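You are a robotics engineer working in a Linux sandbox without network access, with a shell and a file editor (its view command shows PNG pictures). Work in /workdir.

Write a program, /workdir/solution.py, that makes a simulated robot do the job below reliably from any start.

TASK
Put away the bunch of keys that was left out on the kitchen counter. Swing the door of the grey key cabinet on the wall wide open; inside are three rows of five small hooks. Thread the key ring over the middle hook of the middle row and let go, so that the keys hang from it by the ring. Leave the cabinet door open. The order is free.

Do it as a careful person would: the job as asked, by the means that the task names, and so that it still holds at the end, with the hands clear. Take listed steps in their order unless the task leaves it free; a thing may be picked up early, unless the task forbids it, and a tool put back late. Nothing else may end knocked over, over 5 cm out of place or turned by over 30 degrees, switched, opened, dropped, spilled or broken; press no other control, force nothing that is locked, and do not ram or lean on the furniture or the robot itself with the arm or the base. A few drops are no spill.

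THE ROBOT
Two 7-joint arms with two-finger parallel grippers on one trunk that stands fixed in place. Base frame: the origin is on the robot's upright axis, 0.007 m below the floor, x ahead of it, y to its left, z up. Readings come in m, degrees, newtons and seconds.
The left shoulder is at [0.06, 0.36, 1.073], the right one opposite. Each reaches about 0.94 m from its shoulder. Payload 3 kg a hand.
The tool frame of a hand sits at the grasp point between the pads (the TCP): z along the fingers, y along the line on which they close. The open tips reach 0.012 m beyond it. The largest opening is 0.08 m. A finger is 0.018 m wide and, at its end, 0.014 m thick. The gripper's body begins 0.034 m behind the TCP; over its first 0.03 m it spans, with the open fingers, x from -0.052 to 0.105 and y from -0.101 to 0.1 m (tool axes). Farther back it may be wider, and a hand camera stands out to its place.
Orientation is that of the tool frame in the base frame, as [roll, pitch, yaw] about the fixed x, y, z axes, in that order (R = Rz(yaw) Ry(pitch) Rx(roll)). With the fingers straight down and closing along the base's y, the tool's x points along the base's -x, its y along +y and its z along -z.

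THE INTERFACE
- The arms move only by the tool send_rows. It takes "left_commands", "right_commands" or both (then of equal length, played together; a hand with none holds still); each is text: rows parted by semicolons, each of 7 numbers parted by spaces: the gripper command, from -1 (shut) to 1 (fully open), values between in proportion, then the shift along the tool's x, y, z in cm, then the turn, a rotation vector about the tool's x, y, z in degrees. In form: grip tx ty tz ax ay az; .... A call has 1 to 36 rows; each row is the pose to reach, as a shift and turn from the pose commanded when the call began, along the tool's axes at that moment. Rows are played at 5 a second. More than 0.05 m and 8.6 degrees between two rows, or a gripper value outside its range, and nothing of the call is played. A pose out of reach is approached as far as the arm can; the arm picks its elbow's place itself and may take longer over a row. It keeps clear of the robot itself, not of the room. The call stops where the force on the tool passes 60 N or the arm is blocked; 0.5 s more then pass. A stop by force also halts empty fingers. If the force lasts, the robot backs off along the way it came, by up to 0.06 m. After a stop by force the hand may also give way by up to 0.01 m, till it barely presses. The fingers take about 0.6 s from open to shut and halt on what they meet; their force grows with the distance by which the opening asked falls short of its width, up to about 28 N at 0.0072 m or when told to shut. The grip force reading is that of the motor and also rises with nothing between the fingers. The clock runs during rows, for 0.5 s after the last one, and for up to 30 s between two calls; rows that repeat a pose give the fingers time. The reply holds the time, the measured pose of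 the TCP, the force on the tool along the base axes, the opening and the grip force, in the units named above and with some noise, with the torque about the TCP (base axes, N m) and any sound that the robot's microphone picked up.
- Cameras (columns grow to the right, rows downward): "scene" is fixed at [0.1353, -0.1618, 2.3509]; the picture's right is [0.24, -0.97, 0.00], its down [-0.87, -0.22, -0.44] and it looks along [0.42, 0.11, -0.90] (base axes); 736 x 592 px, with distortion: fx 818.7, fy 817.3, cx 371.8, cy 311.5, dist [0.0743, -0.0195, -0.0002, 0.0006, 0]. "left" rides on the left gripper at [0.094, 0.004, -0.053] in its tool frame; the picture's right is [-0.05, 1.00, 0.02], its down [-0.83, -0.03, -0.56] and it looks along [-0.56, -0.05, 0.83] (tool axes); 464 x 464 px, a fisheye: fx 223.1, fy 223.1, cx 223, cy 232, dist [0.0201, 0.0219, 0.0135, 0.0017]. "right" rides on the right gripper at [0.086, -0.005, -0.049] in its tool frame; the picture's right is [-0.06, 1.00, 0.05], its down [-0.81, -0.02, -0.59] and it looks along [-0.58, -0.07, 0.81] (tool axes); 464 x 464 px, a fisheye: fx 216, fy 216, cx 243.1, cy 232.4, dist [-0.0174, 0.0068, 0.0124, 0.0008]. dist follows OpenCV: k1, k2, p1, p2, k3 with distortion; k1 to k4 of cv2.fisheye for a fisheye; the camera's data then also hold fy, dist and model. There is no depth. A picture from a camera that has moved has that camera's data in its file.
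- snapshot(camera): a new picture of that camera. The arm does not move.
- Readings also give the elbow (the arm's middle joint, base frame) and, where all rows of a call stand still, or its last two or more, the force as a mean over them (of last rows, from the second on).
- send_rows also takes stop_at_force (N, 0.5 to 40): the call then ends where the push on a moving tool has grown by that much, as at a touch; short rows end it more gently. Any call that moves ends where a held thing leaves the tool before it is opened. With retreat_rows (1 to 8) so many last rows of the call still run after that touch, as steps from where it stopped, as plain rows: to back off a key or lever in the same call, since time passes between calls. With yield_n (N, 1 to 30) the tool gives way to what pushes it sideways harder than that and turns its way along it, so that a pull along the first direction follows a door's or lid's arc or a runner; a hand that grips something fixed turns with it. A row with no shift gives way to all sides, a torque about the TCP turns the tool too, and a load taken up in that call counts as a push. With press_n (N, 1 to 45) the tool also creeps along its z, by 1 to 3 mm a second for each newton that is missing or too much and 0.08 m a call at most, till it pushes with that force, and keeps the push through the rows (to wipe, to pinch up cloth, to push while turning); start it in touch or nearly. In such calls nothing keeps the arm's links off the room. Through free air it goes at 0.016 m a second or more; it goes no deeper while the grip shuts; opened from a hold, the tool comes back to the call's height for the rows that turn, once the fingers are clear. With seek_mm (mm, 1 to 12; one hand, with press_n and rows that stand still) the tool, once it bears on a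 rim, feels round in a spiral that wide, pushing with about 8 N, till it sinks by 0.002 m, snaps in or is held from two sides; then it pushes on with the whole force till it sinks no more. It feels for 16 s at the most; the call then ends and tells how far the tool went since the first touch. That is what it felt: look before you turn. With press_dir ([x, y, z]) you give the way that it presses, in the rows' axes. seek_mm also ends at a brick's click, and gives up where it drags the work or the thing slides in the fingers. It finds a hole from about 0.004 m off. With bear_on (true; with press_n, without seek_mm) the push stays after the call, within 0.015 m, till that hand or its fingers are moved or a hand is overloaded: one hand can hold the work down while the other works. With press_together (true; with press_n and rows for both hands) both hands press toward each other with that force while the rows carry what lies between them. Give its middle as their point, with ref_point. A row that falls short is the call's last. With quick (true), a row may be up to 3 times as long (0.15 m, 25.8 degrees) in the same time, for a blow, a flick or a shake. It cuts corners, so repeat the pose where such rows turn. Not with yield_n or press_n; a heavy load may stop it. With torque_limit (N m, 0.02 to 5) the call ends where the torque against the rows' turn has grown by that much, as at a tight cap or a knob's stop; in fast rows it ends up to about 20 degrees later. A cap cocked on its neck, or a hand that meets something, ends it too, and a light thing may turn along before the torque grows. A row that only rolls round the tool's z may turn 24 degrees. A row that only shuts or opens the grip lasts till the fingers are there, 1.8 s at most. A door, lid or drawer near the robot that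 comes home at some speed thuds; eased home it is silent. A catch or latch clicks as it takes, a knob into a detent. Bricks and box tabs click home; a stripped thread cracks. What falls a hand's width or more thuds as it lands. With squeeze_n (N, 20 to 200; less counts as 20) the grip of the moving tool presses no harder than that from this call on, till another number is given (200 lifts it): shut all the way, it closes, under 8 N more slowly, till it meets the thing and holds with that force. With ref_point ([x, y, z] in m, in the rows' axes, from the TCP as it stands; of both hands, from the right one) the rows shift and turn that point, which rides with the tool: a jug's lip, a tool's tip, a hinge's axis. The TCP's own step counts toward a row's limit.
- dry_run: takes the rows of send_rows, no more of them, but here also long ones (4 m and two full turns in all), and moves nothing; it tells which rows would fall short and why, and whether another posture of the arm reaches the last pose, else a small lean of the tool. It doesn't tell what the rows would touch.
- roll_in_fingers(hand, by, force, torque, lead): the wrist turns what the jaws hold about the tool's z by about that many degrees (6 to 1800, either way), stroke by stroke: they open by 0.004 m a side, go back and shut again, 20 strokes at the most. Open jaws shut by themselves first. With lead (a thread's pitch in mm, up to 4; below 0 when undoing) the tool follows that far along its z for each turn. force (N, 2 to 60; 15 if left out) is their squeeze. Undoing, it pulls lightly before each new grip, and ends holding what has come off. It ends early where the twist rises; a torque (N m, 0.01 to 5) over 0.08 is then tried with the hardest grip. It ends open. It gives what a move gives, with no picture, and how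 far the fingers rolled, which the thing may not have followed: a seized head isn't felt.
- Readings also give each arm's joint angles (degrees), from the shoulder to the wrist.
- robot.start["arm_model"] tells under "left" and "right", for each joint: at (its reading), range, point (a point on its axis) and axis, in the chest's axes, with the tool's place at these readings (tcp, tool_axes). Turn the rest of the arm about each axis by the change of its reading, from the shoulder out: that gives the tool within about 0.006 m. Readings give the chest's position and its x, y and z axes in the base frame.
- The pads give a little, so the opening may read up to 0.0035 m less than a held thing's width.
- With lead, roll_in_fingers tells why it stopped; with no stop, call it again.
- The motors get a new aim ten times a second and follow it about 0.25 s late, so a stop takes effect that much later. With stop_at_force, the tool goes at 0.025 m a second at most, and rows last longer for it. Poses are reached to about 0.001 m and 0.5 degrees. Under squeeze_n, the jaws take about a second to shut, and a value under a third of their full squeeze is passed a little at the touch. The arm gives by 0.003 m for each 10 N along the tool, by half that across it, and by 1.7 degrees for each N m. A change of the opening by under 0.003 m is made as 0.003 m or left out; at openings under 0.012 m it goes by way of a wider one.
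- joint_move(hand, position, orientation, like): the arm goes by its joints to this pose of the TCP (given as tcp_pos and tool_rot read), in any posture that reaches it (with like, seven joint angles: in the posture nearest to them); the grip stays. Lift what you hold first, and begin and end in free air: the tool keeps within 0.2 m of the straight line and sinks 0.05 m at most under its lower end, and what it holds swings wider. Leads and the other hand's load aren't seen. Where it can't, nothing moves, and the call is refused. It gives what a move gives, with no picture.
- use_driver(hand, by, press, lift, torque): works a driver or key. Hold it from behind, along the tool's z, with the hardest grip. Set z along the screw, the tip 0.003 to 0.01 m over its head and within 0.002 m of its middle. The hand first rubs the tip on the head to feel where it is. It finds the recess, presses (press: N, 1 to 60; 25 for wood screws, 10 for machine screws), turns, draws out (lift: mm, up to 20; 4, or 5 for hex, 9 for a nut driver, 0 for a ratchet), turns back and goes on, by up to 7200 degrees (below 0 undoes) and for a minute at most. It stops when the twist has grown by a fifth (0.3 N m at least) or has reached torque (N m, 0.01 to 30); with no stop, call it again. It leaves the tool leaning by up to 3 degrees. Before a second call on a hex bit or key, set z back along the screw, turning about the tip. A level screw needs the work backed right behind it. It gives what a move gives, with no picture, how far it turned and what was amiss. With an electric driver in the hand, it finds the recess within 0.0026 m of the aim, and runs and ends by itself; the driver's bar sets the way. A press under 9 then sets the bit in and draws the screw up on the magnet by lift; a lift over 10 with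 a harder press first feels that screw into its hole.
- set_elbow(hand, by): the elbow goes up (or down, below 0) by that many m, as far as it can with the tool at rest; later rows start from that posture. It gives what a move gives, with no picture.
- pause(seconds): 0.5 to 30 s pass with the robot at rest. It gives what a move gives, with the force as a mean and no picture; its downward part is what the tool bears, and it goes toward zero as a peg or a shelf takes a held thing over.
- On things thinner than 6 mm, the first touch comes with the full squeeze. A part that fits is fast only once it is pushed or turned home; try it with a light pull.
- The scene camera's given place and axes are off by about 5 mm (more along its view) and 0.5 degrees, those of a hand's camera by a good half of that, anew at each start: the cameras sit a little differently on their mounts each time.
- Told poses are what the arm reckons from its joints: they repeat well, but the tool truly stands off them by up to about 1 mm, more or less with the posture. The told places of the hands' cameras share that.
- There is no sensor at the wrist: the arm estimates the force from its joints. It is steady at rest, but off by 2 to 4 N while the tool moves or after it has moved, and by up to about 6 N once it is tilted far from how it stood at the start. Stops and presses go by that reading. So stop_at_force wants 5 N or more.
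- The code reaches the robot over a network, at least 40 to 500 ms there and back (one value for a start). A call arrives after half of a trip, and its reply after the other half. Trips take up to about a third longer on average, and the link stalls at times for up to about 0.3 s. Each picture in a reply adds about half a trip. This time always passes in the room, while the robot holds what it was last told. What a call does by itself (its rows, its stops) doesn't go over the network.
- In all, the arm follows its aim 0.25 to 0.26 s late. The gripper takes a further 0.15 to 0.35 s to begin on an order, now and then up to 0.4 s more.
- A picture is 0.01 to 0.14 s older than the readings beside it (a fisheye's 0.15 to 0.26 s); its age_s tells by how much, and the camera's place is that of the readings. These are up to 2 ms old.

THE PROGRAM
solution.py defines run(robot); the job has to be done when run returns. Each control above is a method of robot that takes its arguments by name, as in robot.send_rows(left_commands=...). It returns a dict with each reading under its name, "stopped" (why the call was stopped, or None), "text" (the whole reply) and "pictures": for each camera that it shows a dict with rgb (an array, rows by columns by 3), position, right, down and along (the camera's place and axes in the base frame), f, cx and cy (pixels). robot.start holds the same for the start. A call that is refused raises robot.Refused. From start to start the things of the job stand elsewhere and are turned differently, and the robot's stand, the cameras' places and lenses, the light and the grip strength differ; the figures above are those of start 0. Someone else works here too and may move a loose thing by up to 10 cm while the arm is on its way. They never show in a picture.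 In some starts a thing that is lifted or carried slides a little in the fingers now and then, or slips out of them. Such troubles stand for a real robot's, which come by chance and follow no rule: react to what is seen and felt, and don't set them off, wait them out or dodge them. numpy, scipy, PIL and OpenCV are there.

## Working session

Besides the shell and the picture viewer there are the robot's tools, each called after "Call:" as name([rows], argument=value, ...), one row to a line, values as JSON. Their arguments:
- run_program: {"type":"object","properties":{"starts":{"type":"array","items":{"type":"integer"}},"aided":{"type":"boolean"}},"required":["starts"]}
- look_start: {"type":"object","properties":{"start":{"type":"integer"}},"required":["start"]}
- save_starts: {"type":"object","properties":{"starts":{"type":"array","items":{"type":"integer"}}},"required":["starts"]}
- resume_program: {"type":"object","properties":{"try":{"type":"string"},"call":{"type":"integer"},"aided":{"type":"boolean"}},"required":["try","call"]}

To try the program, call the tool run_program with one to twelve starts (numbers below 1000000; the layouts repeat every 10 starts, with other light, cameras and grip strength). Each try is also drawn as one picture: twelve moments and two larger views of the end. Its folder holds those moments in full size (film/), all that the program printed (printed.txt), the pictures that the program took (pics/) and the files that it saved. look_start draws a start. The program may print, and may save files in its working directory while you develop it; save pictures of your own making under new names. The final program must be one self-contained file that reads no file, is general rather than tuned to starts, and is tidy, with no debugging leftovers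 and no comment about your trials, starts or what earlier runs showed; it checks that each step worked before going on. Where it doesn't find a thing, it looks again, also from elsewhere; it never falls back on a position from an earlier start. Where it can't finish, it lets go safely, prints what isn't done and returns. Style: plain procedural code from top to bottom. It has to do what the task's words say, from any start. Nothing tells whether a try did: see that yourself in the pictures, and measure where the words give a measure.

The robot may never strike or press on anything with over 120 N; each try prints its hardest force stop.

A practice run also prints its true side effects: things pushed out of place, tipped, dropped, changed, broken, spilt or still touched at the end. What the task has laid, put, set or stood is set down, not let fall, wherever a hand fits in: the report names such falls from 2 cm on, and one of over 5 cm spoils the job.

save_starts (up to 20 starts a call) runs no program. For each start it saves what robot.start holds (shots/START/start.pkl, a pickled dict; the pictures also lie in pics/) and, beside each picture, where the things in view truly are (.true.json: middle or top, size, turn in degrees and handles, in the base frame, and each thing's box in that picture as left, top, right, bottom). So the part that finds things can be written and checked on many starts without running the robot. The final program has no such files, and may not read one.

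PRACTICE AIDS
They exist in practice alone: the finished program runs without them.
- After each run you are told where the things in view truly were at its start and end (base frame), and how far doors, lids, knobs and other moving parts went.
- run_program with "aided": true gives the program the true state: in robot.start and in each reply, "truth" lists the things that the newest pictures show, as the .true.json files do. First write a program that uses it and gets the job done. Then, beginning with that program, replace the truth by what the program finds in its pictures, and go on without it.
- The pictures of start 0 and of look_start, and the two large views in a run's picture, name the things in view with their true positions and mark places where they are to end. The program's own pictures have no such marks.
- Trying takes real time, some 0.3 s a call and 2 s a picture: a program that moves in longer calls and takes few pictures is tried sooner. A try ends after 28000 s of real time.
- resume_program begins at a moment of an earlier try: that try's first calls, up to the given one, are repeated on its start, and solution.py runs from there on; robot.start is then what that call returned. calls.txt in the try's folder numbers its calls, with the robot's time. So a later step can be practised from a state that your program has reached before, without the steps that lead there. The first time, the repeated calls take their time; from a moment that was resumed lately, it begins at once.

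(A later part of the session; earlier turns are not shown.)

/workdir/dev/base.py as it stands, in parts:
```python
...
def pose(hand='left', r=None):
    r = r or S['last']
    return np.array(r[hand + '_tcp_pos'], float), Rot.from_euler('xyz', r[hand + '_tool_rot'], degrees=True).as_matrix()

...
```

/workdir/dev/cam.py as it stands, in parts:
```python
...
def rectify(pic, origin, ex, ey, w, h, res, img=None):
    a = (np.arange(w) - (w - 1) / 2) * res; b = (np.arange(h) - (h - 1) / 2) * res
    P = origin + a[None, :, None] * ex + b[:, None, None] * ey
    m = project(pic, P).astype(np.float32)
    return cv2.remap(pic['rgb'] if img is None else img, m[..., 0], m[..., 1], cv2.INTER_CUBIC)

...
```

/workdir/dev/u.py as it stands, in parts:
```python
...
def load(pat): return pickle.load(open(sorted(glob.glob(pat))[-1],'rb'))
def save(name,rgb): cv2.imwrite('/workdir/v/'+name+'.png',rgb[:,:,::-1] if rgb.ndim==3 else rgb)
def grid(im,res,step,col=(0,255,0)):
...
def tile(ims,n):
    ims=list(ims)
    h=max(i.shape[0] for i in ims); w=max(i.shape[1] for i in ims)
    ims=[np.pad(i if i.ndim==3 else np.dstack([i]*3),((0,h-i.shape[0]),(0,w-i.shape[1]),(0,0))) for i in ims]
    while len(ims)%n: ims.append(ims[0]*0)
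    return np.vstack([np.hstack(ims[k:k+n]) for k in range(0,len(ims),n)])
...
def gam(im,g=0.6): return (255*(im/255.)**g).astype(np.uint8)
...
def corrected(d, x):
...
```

```bash
cd /workdir; cat > /tmp/a.py <<'E'
exec(open('/workdir/dev/u.py').read())
cal=pickle.load(open('dev/cal.pkl','rb'))
ims=[]
for s in (11,2,5):
  for t,sg in [('d3',-1),('f1',-1),('f3',-1),('f3',1),('f1',1),('d3',1)]:
    d=load(f'runs/006_start{s}/snap*_{t}.pkl'); pic=corrected(d,cal[s]); p,R=pose('left',d['read']); o=d['read']['left_opening']/2
    ims.append(grid(gam(rectify(pic,p+R@[0.009,sg*(o+0.01),-0.01],R[:,1]*sg,-R[:,2],260,400,0.00015)),0.00015,0.005))
save('a',tile(ims,6))
E
python3 /tmp/a.py
```

```text
(no output)
```

View /workdir/v/a.png

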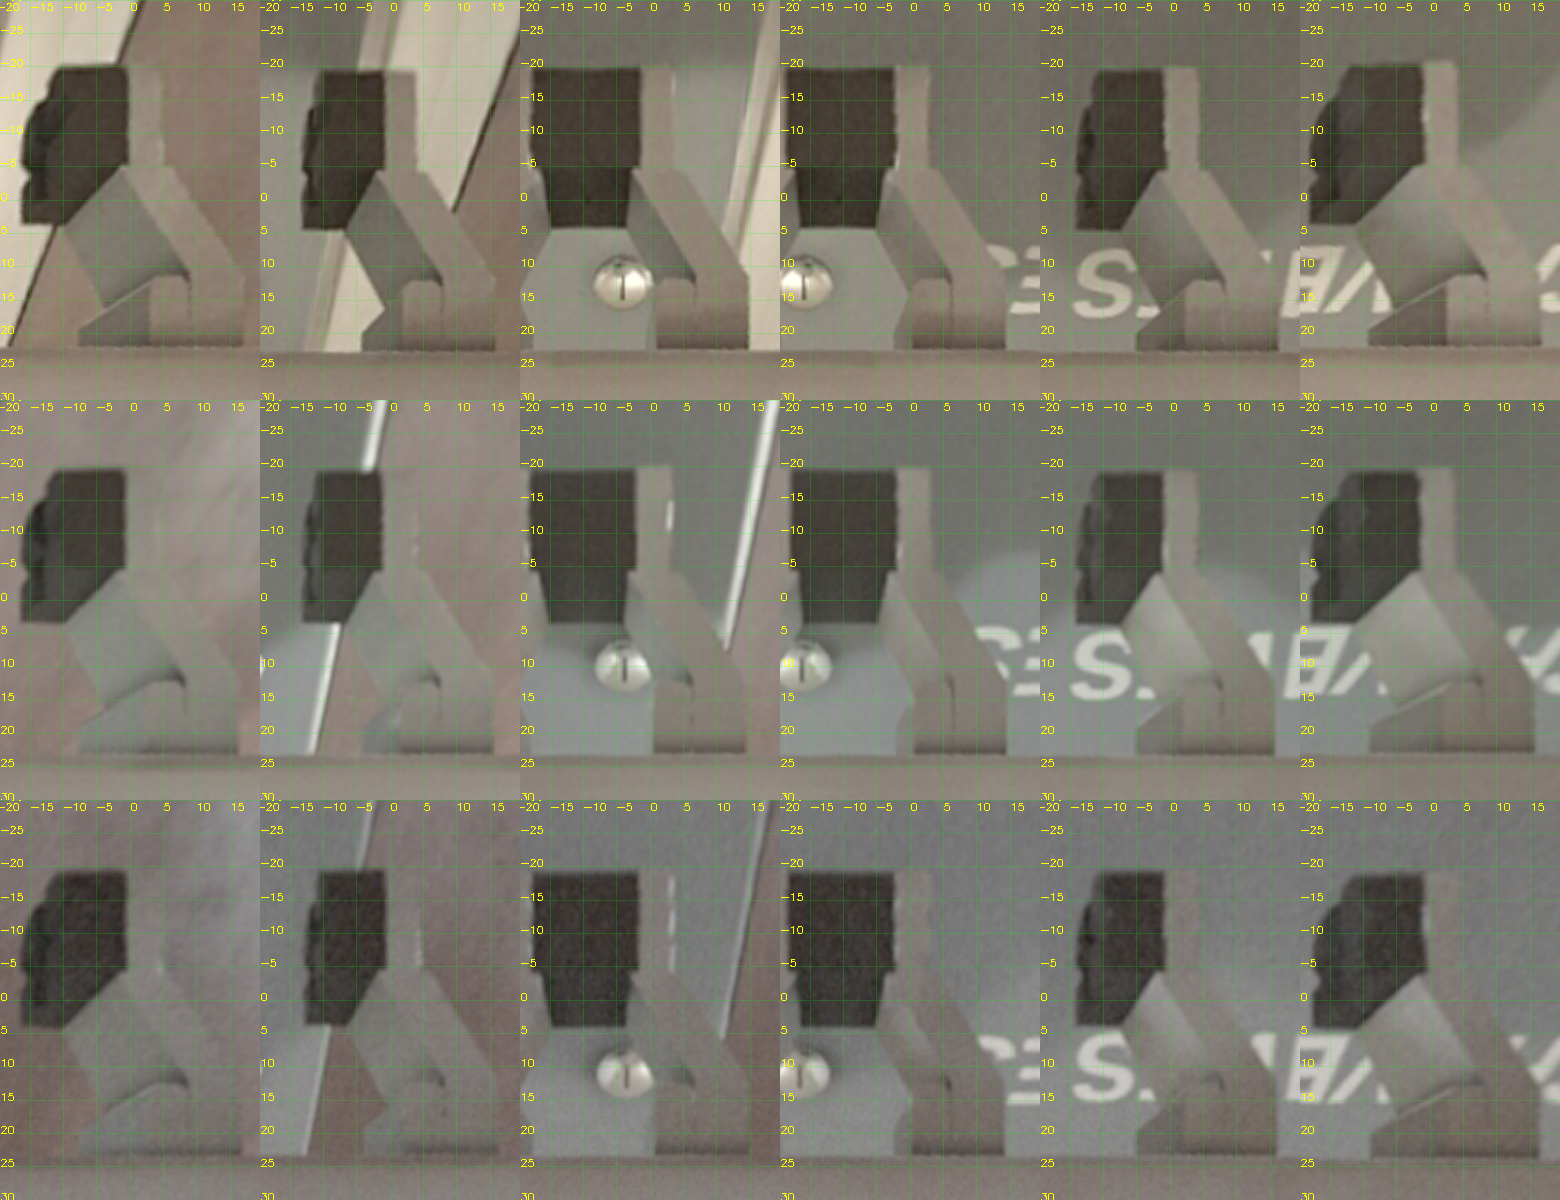

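```bash
cd /workdir && cat dev/base.py dev/cam.py dev/u.py dev/tail.py
```

```text
import math, pickle, time
import cv2
import numpy as np
from scipy.spatial.transform import Rotation as Rot

UP = np.array([0.0, 0.0, 1.0])
S = {}

def unit(v):
    v = np.asarray(v, float)
    return v / np.linalg.norm(v)

def heading(deg):
    return np.array([math.cos(math.radians(deg)), math.sin(math.radians(deg)), 0.0])

def frame(z, x):
    z = unit(z); x = unit(np.asarray(x, float) - z * np.dot(x, z))
    return np.column_stack([x, np.cross(z, x), z])

def turn(axis, deg):
    return Rot.from_rotvec(unit(axis) * math.radians(deg)).as_matrix()

def pose(hand='left', r=None):
    r = r or S['last']
    return np.array(r[hand + '_tcp_pos'], float), Rot.from_euler('xyz', r[hand + '_tool_rot'], degrees=True).as_matrix()

def note(r):
    S['last'] = {**S.get('last', {}), **r}
    return r

def init(robot):
    S.clear(); S['robot'] = robot; S['grip'] = {'left': 1.0, 'right': 1.0}; S['n'] = 0; S['log'] = []
    note(robot.start)
    for h in S['grip']:
        S['grip'][h] = -1.0 if robot.start[h+'_grip_force'] > 8 else float(np.clip(robot.start[h+'_opening'] / 0.04 - 1, -1, 1))

def show(tag, hand='left'):
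    r = S['last']
    print(tag, 't', r['time'], 'stop', str(r['stopped'])[:90], 'p', r[hand+'_tcp_pos'], 'rot', r[hand+'_tool_rot'], 'F', r[hand+'_wrist_force'], 'open', r[hand+'_opening'], r[hand+'_grip_force'], 'q', r[hand+'_joint angles'])

def path(way, hand='left', step=0.04, ang=8.0, grip=None, hold=0, **kw):
    if grip is not None: S['grip'][hand] = grip
    p, R = pose(hand)
    pts = []
    for q, Q in way:
        Q = R if Q is None else Q
        rv = Rot.from_matrix(R.T @ Q).as_rotvec()
        n = max(1, math.ceil(np.linalg.norm(q - p) / step), math.ceil(math.degrees(np.linalg.norm(rv)) / ang))
        pts += [(p + (q - p) * k / n, R @ Rot.from_rotvec(rv * k / n).as_matrix()) for k in range(1, n + 1)]
        p, R = q, Q
    pts += [pts[-1]] * hold
    while pts:
        p, R = pose(hand)
        part, pts = pts[:36], pts[36:]
        rows = '; '.join('%.3f ' % S['grip'][hand] + ' '.join('%.3f' % v for v in np.r_[R.T @ (q - p) * 100, Rot.from_matrix(R.T @ Q).as_rotvec(degrees=True)]) for q, Q in part)
        r = note(S['robot'].send_rows(**{hand + '_commands': rows}, **kw))
        if r['stopped']:
            if 'stop_at_force' not in kw: show('STOP', hand); raise RuntimeError(r['stopped'])
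            break
        if np.linalg.norm(pose(hand)[0] - part[-1][0]) > 0.008: show('SHORT', hand); print(r['text'][:300]); raise RuntimeError('short')
    return r

def move(p, R=None, **kw):
    return path([(np.asarray(p, float), R)], **kw)

def snap(cam, tag=''):
    r = S['robot'].snapshot(camera=cam)
    pic = r['pictures'][cam]
    S['n'] += 1
    pickle.dump({'pic': pic, 'truth': r.get('truth'), 'read': {k: v for k, v in S['last'].items() if k not in ('pictures',)}, 'tag': tag, 'cam': cam}, open('snap%02d_%s.pkl' % (S['n'], tag), 'wb'))
    return pic

def thing(r, name):
    t = r['truth']
    if isinstance(t, dict): t = t['things']
    for x in t:
        if name in x['name']: return x

def mount(hand='left'):
    st = S['robot'].start
    pic = st['pictures'][hand]; p, R = pose(hand, st)
    return R.T @ (pic['position'] - p), R.T @ np.column_stack([pic['right'], pic['down'], pic['along']])

def project(pic, pts):
    """Pixels of base-frame points."""
    d = np.asarray(pts, float) - pic['position']
    x, y, z = d @ pic['right'], d @ pic['down'], d @ pic['along']
    k = np.r_[pic.get('dist', []), np.zeros(5)]
    if pic.get('model') == 'fisheye':
        r = np.hypot(x, y) + 1e-12
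        t = np.minimum(np.arctan2(r, z), 1.5)
        s = t * (1 + t**2 * (k[0] + t**2 * (k[1] + t**2 * (k[2] + t**2 * k[3])))) / r
        a, b = x * s, y * s
    else:
        z = np.maximum(z, 1e-3)
        x, y = x / z, y / z
        r2 = np.minimum(x * x + y * y, 3.0)
        s = 1 + r2 * (k[0] + r2 * (k[1] + r2 * k[4]))
        a = x * s + 2 * k[2] * x * y + k[3] * (r2 + 2 * x * x)
        b = y * s + 2 * k[3] * x * y + k[2] * (r2 + 2 * y * y)
    return np.stack([pic['f'] * a + pic['cx'], pic.get('fy', pic['f']) * b + pic['cy']], -1)

def rays(pic, px):
    px = np.asarray(px, float)
    K = np.array([[pic['f'], 0, pic['cx']], [0, pic.get('fy', pic['f']), pic['cy']], [0, 0, 1]])
    k = np.r_[pic.get('dist', []), np.zeros(5)]
    if pic.get('model') == 'fisheye':
        a, b = (px[..., 0] - K[0, 2]) / K[0, 0], (px[..., 1] - K[1, 2]) / K[1, 1]
        r = np.hypot(a, b) + 1e-12
        t = r.copy()
        for _ in range(12):
            t = r / (1 + t**2 * (k[0] + t**2 * (k[1] + t**2 * (k[2] + t**2 * k[3]))))
        v = np.stack([a / r * np.sin(t), b / r * np.sin(t), np.cos(t)], -1)
    else:
        ab = cv2.undistortPoints(px.reshape(-1, 1, 2), K, k[:5]).reshape(px.shape)
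        v = np.concatenate([ab, np.ones(ab.shape[:-1] + (1,))], -1)
        v /= np.linalg.norm(v, axis=-1, keepdims=True)
    return v @ np.array([pic['right'], pic['down'], pic['along']])

def on_plane(pic, px, p0, nrm):
    d = rays(pic, px)
    return pic['position'] + d * (((p0 - pic['position']) @ nrm) / (d @ nrm))[..., None]

def rectify(pic, origin, ex, ey, w, h, res, img=None):
    a = (np.arange(w) - (w - 1) / 2) * res; b = (np.arange(h) - (h - 1) / 2) * res
    P = origin + a[None, :, None] * ex + b[:, None, None] * ey
    m = project(pic, P).astype(np.float32)
    return cv2.remap(pic['rgb'] if img is None else img, m[..., 0], m[..., 1], cv2.INTER_CUBIC)

def meet(os, ds):
    A = np.zeros((3, 3)); b = np.zeros(3)
    for o, d in zip(os, ds):
        M = np.eye(3) - np.outer(d, d); A += M; b += M @ o
    return np.linalg.solve(A, b)
import glob, json, sys
exec(open('/workdir/dev/base.py').read()); exec(open('/workdir/dev/cam.py').read())
np.set_printoptions(precision=4,suppress=True,linewidth=200)
def load(pat): return pickle.load(open(sorted(glob.glob(pat))[-1],'rb'))
def save(name,rgb): cv2.imwrite('/workdir/v/'+name+'.png',rgb[:,:,::-1] if rgb.ndim==3 else rgb)
def grid(im,res,step,col=(0,255,0)):
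    im=im.copy(); h,w=im.shape[:2]; o=im.copy()
    for k in range(-100,100):
        x=int(round((w-1)/2+k*step/res)); y=int(round((h-1)/2+k*step/res))
        cv2.line(o,(x,0),(x,h),col,1); cv2.line(o,(0,y),(w,y),col,1)
    im=cv2.addWeighted(im,.8,o,.2,0)
    for k in range(-100,100):
        x=int(round((w-1)/2+k*step/res)); y=int(round((h-1)/2+k*step/res))
        cv2.putText(im,'%g'%round(k*step*1000),(x,10),0,.35,(255,255,0)); cv2.putText(im,'%g'%round(k*step*1000),(0,y),0,.35,(255,255,0))
    return im
def tile(ims,n):
    ims=list(ims)
    h=max(i.shape[0] for i in ims); w=max(i.shape[1] for i in ims)
    ims=[np.pad(i if i.ndim==3 else np.dstack([i]*3),((0,h-i.shape[0]),(0,w-i.shape[1]),(0,0))) for i in ims]
    while len(ims)%n: ims.append(ims[0]*0)
    return np.vstack([np.hstack(ims[k:k+n]) for k in range(0,len(ims),n)])
def truth(i):
    T={}
    for j in (i%10,i%10+10,i):
        for f in glob.glob(f'/workdir/shots/{j}/pics/*.true.json'):
            for t in json.load(open(f))['things']: T[t['name'].split()[-1]]=t
    d=T['door']; piv=np.array(d['pivot']); c=np.array(d['centre'])
    h=np.array(d['handles'][0])
    u=turn(UP,d['now']+math.degrees(math.atan2(0.026,0.253)))@unit((h-piv)*[1,1,0])
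    T.update(piv=piv,u=u,n=np.cross(u,UP),now=d['now'],knob=h)
    return T
def gam(im,g=0.6): return (255*(im/255.)**g).astype(np.uint8)
from scipy.optimize import least_squares
def corrected(d, x):
    pic=dict(d['pic']); p,R=pose(d['cam'],d['read'])
    Q=Rot.from_rotvec(R@x[3:6]).as_matrix()
    pic['position']=pic['position']+R@x[:3]
    for k in ('right','down','along'): pic[k]=Q@pic[k]
    if len(x)>6:
        pic['f']=pic['f']*(1+x[6]); pic['fy']=pic['fy']*(1+x[6]); pic['cx']+=x[7]*100; pic['cy']+=x[8]*100
    return pic
_run = run
def run(robot):
    try: _run(robot)
    except RuntimeError as e: print('ERR', e)
```

```bash
cd /workdir && cat dev/e11.py; cat dev/e5.py; cat dev/ik.py; ls dev runs
```

```text
def run(robot):
    init(robot)
    keys = thing(robot.start, 'bunch'); door = thing(robot.start, 'door')
    piv = np.array(door['pivot']); knob = np.array(door['handles'][0])
    u = turn(UP, door['now'] + 5.87) @ unit((knob - piv) * [1, 1, 0])
    n = np.cross(u, UP)
    def W(a, b, c): return piv + a * u + b * n + c * UP
    def room(p): p = np.array(p) - piv; return np.round([p @ u, p @ n, p[2]], 3)
    def facing(d, pitch, up=-1): return frame(d * math.cos(math.radians(pitch)) - UP * math.sin(math.radians(pitch)), UP * up + d * up)
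    def inhand(h, tag):
        r = robot.snapshot(camera=h); t = thing(r, 'bunch'); p, R = pose(h)
        S['n'] += 1; L = S['last']
        pickle.dump({'pic': r['pictures'][h], 'truth': r.get('truth'), 'read': {k: v for k, v in S['last'].items() if k != 'pictures'}, 'tag': tag, 'cam': h}, open('snap%02d_%s.pkl' % (S['n'], tag), 'wb'))
        if t: print(tag, L['time'], L[h + '_opening'], L[h + '_grip_force'], 'keys', np.round(R.T @ (t['centre'] - p) * 1000, 1), t['yaw'], t.get('tilt'))
        S['truth'] = r['truth']
        return t
    def swing(h, p, R, like):
        try:
            r = note(robot.joint_move(hand=h, position=[float(v) for v in p], orientation=[float(v) for v in Rot.from_matrix(R).as_euler('xyz', degrees=True)], like=like))
        except robot.Refused as e:
            print('REFUSED', e); r = move(p, R, hand=h)
        if 0: print('swing', h, r['time'], r['stopped'], r[h + '_joint angles'], np.round(pose(h)[0] - p, 4))
    X = np.array([1., 0, 0]); Y = np.array([0., 1, 0])
    M = np.array([0.45, 0.0, 1.28]); RR = facing(Y, -5, 1)
    swing('left', W(-0.07, 0.3, -0.17), facing(-n, 90), [10, 20, 0, 90, 0, 70, -30])
    move([0.22, -0.36, 1.45], frame(-UP, -X), hand='right')
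    for attempt in range(4):
        try:
            keys = inhand('left', 'see')
            top = max([t for t in S['truth'] if 'plaque' in t['name']], key=lambda t: t['centre'][2])
            k = np.array(keys['centre']); ex = heading(keys['yaw'])
            side = np.sign(ex @ n)
            R = frame(-UP, ex * side)
            g = k - ex * 0.004
            path([(g + UP * 0.09 + u * 0.015, R), (g + UP * 0.02 + u * 0.002, R)], hold=1, step=0.025, grip=0.6)
            move(g + UP * 0.002 + u * 0.002, R, stop_at_force=5, step=0.002)
            p, _ = pose()
            move(p, R, grip=-1, hold=4, squeeze_n=20)
            e = heading(top['yaw']); e *= np.sign(e @ ex)
            ex = turn(UP, 30) @ e; R = frame(-UP, ex * side)
            c = np.r_[top['centre'][:2], p[2]] + e * (0.055 - 0.031) - np.cross(UP, e) * 0.01
            g2 = c + ex * 0.018 + np.cross(UP, ex) * 0.001
            move(p + UP * 0.003); move(g2 + UP * 0.003, R, step=0.01); move(g2 + UP * 0.001, R)
            break
        except RuntimeError:
            move(pose()[0], None, grip=1, hold=3); move(g + UP * 0.1, R)
    move(g2 + UP * 0.001, R, grip=0.6, hold=3)
    R2 = frame(-UP, e * side); t = c + e * 0.046 + np.cross(UP, e) * 0.0145
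    path([(g2 + UP * 0.015, R), (t + UP * 0.015, R2)], step=0.01, grip=0.4); inhand('left', 'over'); R = R2
    move(t - UP * 0.007, R, step=0.003, stop_at_force=5)
    move(pose()[0], R, grip=-1, hold=7, squeeze_n=30); inhand('left', 'shut2')
    p = pose()[0]
    for h in (0.05, 0.15):
        move(p + UP * h, R, step=0.02); inhand('left', 'h%g' % h)
    for k in range(4):
        move(W(-0.05, 0.28, -0.1), facing(-n, 70)); inhand('left', 'e%d' % k)
        move(W(0.2, 0.25, 0.05), facing(-n, 20)); inhand('left', 'd%d' % k)

def run(robot):
    init(robot)
    keys = thing(robot.start, 'bunch'); door = thing(robot.start, 'door')
    piv = np.array(door['pivot']); knob = np.array(door['handles'][0])
    u = turn(UP, door['now'] + 5.87) @ unit((knob - piv) * [1, 1, 0])
    n = np.cross(u, UP)
    def W(a, b, c): return piv + a * u + b * n + c * UP
    def room(p): p = np.array(p) - piv; return np.round([p @ u, p @ n, p[2]], 4)
    def facing(d, pitch, up=-1): return frame(d * math.cos(math.radians(pitch)) - UP * math.sin(math.radians(pitch)), UP * up + d * up)
    def inhand(h, tag):
        r = robot.snapshot(camera=h); t = thing(r, 'bunch'); p, R = pose(h)
        S['n'] += 1
        pickle.dump({'pic': r['pictures'][h], 'truth': r.get('truth'), 'read': {k: v for k, v in S['last'].items() if k != 'pictures'}, 'tag': tag, 'cam': h}, open('snap%02d_%s.pkl' % (S['n'], tag), 'wb'))
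        show(tag, h); print('     elbow', room(S['last'][h + '_elbow']), 'tcp', room(p))
        if t: print('     keys in tool', np.round(R.T @ (t['centre'] - p) * 1000, 1), 'room', room(t['centre']), t['yaw'], t.get('tilt'), t.get('foot_top_z')); return R.T @ (t['centre'] - p)
    X = np.array([1., 0, 0]); Y = np.array([0., 1, 0])
    move([0.22, -0.36, 1.45], frame(-UP, -X), hand='right')
    move([0.38, 0.2, 1.38], facing(heading(-15), 30)); snap('left', 'look')
    def at(a):
        T = turn(UP, -(a - door['now']))
        nd = turn(UP, -a) @ n
        return piv + T @ (knob - piv), facing(-nd, 35), nd
    p, R, nd = at(door['now'])
    move(p + nd * 0.14 + UP * 0.08 - np.cross(UP, nd) * 0.06, R, hold=1); snap('left', 'd2')
    move(p + nd * 0.03, R)
    move(p, R, stop_at_force=8)
    move(p, R, grip=-1, hold=2)
    path([at(b)[:2] for b in np.linspace(door['now'], 50, 20)[1:]])
    p, R, nd = at(50)
    move(p, R, grip=1, hold=2)
    move(p + nd * 0.06, R)
    R2 = facing(-n, 30)
    path([(W(0.1, 0.36, 0), R2), (W(0.27, 0.30, 0.03), R2)], hold=1); snap('left', 'c1')
    path([(W(0.36, 0.24, 0.03), turn(UP, 20) @ R2)], hold=1); snap('left', 'c2')
    k = np.array(keys['centre']); ex = heading(keys['yaw'])
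    side = np.sign(ex @ n)
    R = frame(-UP, ex * side)
    g = k - ex * 0.004
    path([(W(0.3, 0.34, 0), R2), (W(0.1, 0.36, -0.05), R2), (W(-0.07, 0.27, -0.17), facing(-n, 100))], hold=1, grip=0.7); snap('left', 'k0')
    path([(g + UP * 0.09 + u * 0.015, R)], hold=1); snap('left', 'k1')
    path([(g + UP * 0.025 + u * 0.005, R)], hold=1, step=0.015); snap('left', 'k2')
    move(g + UP * 0.002 + u * 0.005, R, stop_at_force=5, step=0.002)
    p, _ = pose()
    move(p + UP * 0.0003, R, grip=-1, hold=2); inhand('left', 'shut')
    move(g + UP * 0.05, R, step=0.01); inhand('left', 'lift')
    over = np.linalg.norm(W(0.15, -0.055, 0.01) - [0.06, 0.36, 1.073]) > 0.915
    up = -1 if over else -side
    R2 = facing(-n, 30, up)
    path([(g + UP * 0.15, R), (W(0.0, 0.36, -0.1), facing(-n, 60))])
    path([(W(0.2, 0.33, 0), facing(-n, 45) @ turn(UP, 90 if up > 0 else 0))])
    path([(W(0.33, 0.30, 0), R2)])
    move(W(0.33, 0.11, 0), R2); inhand('left', 'in')
    def ins(a):
        return W(0.26 * math.cos(math.radians(a)) + 0.108, 0.26 * math.sin(math.radians(a)) - 0.08, 0), R2
    path([ins(b) for b in np.linspace(45, 98, 30)]); kc = inhand('left', 'push')
    H = 'left'; rx = -side
    if over:
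        move(W(0.2, 0.33, 0), R2)
        M = np.array([0.40, 0.0, 1.25])
        RL = frame(-Y, -UP)
        move(M - RL @ kc, RL); kc = inhand('left', 'offer')
        RR = frame(Y, UP)
        p, RL = pose('left')
        t = p + RL @ (kc + [0.024 * side, 0, 0])
        move(t - Y * 0.12, RR, hand='right'); inhand('right', 'o1')
        move(t - Y * 0.05, RR, hand='right'); inhand('right', 'o2')
        move(t - Y * 0.025, RR, hand='right'); inhand('right', 'o3')
        move(t, RR, hand='right', stop_at_force=6, step=0.004); inhand('right', 'o4'); inhand('left', 'o4l')
        move(t, RR, hand='right', grip=-1, hold=3); inhand('right', 'o5'); snap('scene', 'o5s')
        move(pose()[0], None, grip=1, hold=3); inhand('right', 'o6')
        move(pose()[0] + Y * 0.1, None, step=0.02)
        move([0.25, 0.36, 1.3], facing(heading(-30), 45)); inhand('right', 'o7')
        H = 'right'; rx = side
    ring = lambda kc: kc + [0.0265 * rx, 0, 0]
    R = facing(-n, 30 if rx < 0 else 10, rx)
    seat = W(0.1495, -0.057, 0.007); tip = W(0.1495, -0.044, 0.0145); bend = W(0.1495, -0.052, 0.007)
    move(seat + n * 0.25 + u * 0.05, R, hand=H); kc = inhand(H, 't0')
    def ring_at(p, **kw): return move(p - R @ ring(kc), R, hand=H, hold=1, **kw)
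    ring_at(tip + n * 0.12); kc = inhand(H, 't1')
    ring_at(tip + n * 0.05 - UP * 0.03 * rx + u * 0.02); kc = inhand(H, 't2')
    ring_at(tip + n * 0.02 + UP * 0.004, step=0.01); kc = inhand(H, 't3')
    ring_at(tip, step=0.004, stop_at_force=5); inhand(H, 't4')
    ring_at(bend + UP * 0.001, step=0.004, stop_at_force=5); inhand(H, 't5')
    ring_at(seat - UP * 0.003, step=0.004, stop_at_force=5); inhand(H, 't6')
    move(pose(H)[0], None, hand=H, grip=1, hold=5); inhand(H, 'open')
    move(pose(H)[0] + n * 0.04, None, hand=H, step=0.005); inhand(H, 'back')
    move(pose(H)[0] + n * 0.06, None, hand=H); inhand(H, 'back2')
def chain(model, q):
    """Joint places, tool place and tool axes (chest frame) of an arm at joint angles q."""
    R, t, places = np.eye(3), np.zeros(3), []
    for angle, at, point, axis in zip(q, model['at'], np.array(model['point']), model['axis']):
        places.append(R @ point + t)
        Q = turn(axis, angle - at)
        R, t = R @ Q, R @ (point - Q @ point) + t
    return np.array(places), R @ model['tcp'] + t, R @ np.array(model['tool_axes']).T

def postures(model, p, R, swing=0):
    low, high = (np.array(model['range']) + [6, -6]).T
    def miss(q):
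        _, at, axes = chain(model, q)
        return np.r_[(at - p) * 1000, Rot.from_matrix(axes @ R.T).as_rotvec(degrees=True) * 4, (q[2]-swing) * 0.02]
    reach = p - model['point'][0]
    first = math.degrees(math.atan2(reach[1], reach[0])) * model['axis'][0][2]
    out = []
    for twist in (0, -80, 80):
        for roll in (-150, -45, 60):
            r = least_squares(miss, [first, 20, 0, 90, twist, 45, roll], bounds=(low, high), max_nfev=40)
            if np.linalg.norm(r.fun[:6]) < 1 and not any(abs(r.x - o).max() < 5 for o in out): out.append(r.x)
    return out
dev:
ba.py
base.py
cal.pkl
cam.py
e1.py
e10.py
e11.py
e2.py
e3.py
e4.py
e5.py
e6.py
e7.py
e8.py
e9.py
ik.py
tail.py
u.py

runs:
002_start0
002_start2
003_start1
003_start2
004_start1
004_start2
004_start8
005_start11
005_start2
005_start5
005_start8
006_start11
006_start2
006_start5
006_start8
007_start3
007_start4
007_start6
008_start6
009_start3
010_start3
011_start3
012_start3
013_start3
013_start6
014_start3
014_start6
015_start6
016_start6
017_start10
017_start12
017_start13
017_start14
017_start7
017_start9
018_start13
018_start14
018_start6
018_start7
019_start13
019_start14
019_start7
```

```bash
cd /workdir && ls runs/007_start4 runs/019_start7 runs/006_start11 && cat > /tmp/a.py <<'E'
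exec(open('/workdir/dev/u.py').read())
ims=[load('/workdir/runs/007_start4/snap*_%s.pkl'%t)['pic']['rgb'] for t in ['look','d2','c1','c2','k0','k1']]
ims+=[load('/workdir/runs/019_start7/snap*_%s.pkl'%t)['pic']['rgb'] for t in ['see','over','shut2','h0.15','e0','d0']]
save('a',tile(ims,4))
E
python3 /tmp/a.py
```

```text
runs/006_start11:
calls.txt
film
film.png
pics
printed.txt
snap01_look.pkl
snap02_k0.pkl
snap03_k1.pkl
snap04_k2.pkl
snap05_k3.pkl
snap06_k4.pkl
snap07_k5.pkl
snap08_k6.pkl
snap09_k7.pkl
snap10_k8.pkl
snap11_d1.pkl
snap12_d2.pkl
snap13_d3.pkl
snap14_f0.pkl
snap15_f1.pkl
snap16_f2.pkl
snap17_f3.pkl
snap18_d4.pkl
snap19_d5.pkl
snap20_d6.pkl
snap21_h0.pkl
snap22_h1.pkl
snap23_h2.pkl
snap24_h3.pkl
snap25_h4.pkl
snap26_h5.pkl
snap27_h6.pkl
snap28_h7.pkl
solution.py

runs/007_start4:
calls.txt
film
film.png
pics
printed.txt
snap01_look.pkl
snap02_d2.pkl
snap03_c1.pkl
snap04_c2.pkl
snap05_k0.pkl
snap06_k1.pkl
snap07_k2.pkl
snap08_shut.pkl
snap09_lift.pkl
snap10_in.pkl
snap11_push.pkl
solution.py

runs/019_start7:
calls.txt
film
film.png
pics
printed.txt
snap01_see.pkl
snap02_over.pkl
snap03_shut2.pkl
snap04_h0.05.pkl
snap05_h0.15.pkl
snap06_e0.pkl
snap07_d0.pkl
snap08_e1.pkl
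snap09_d1.pkl
snap10_e2.pkl
snap11_d2.pkl
snap12_e3.pkl
snap13_d3.pkl
solution.py
```

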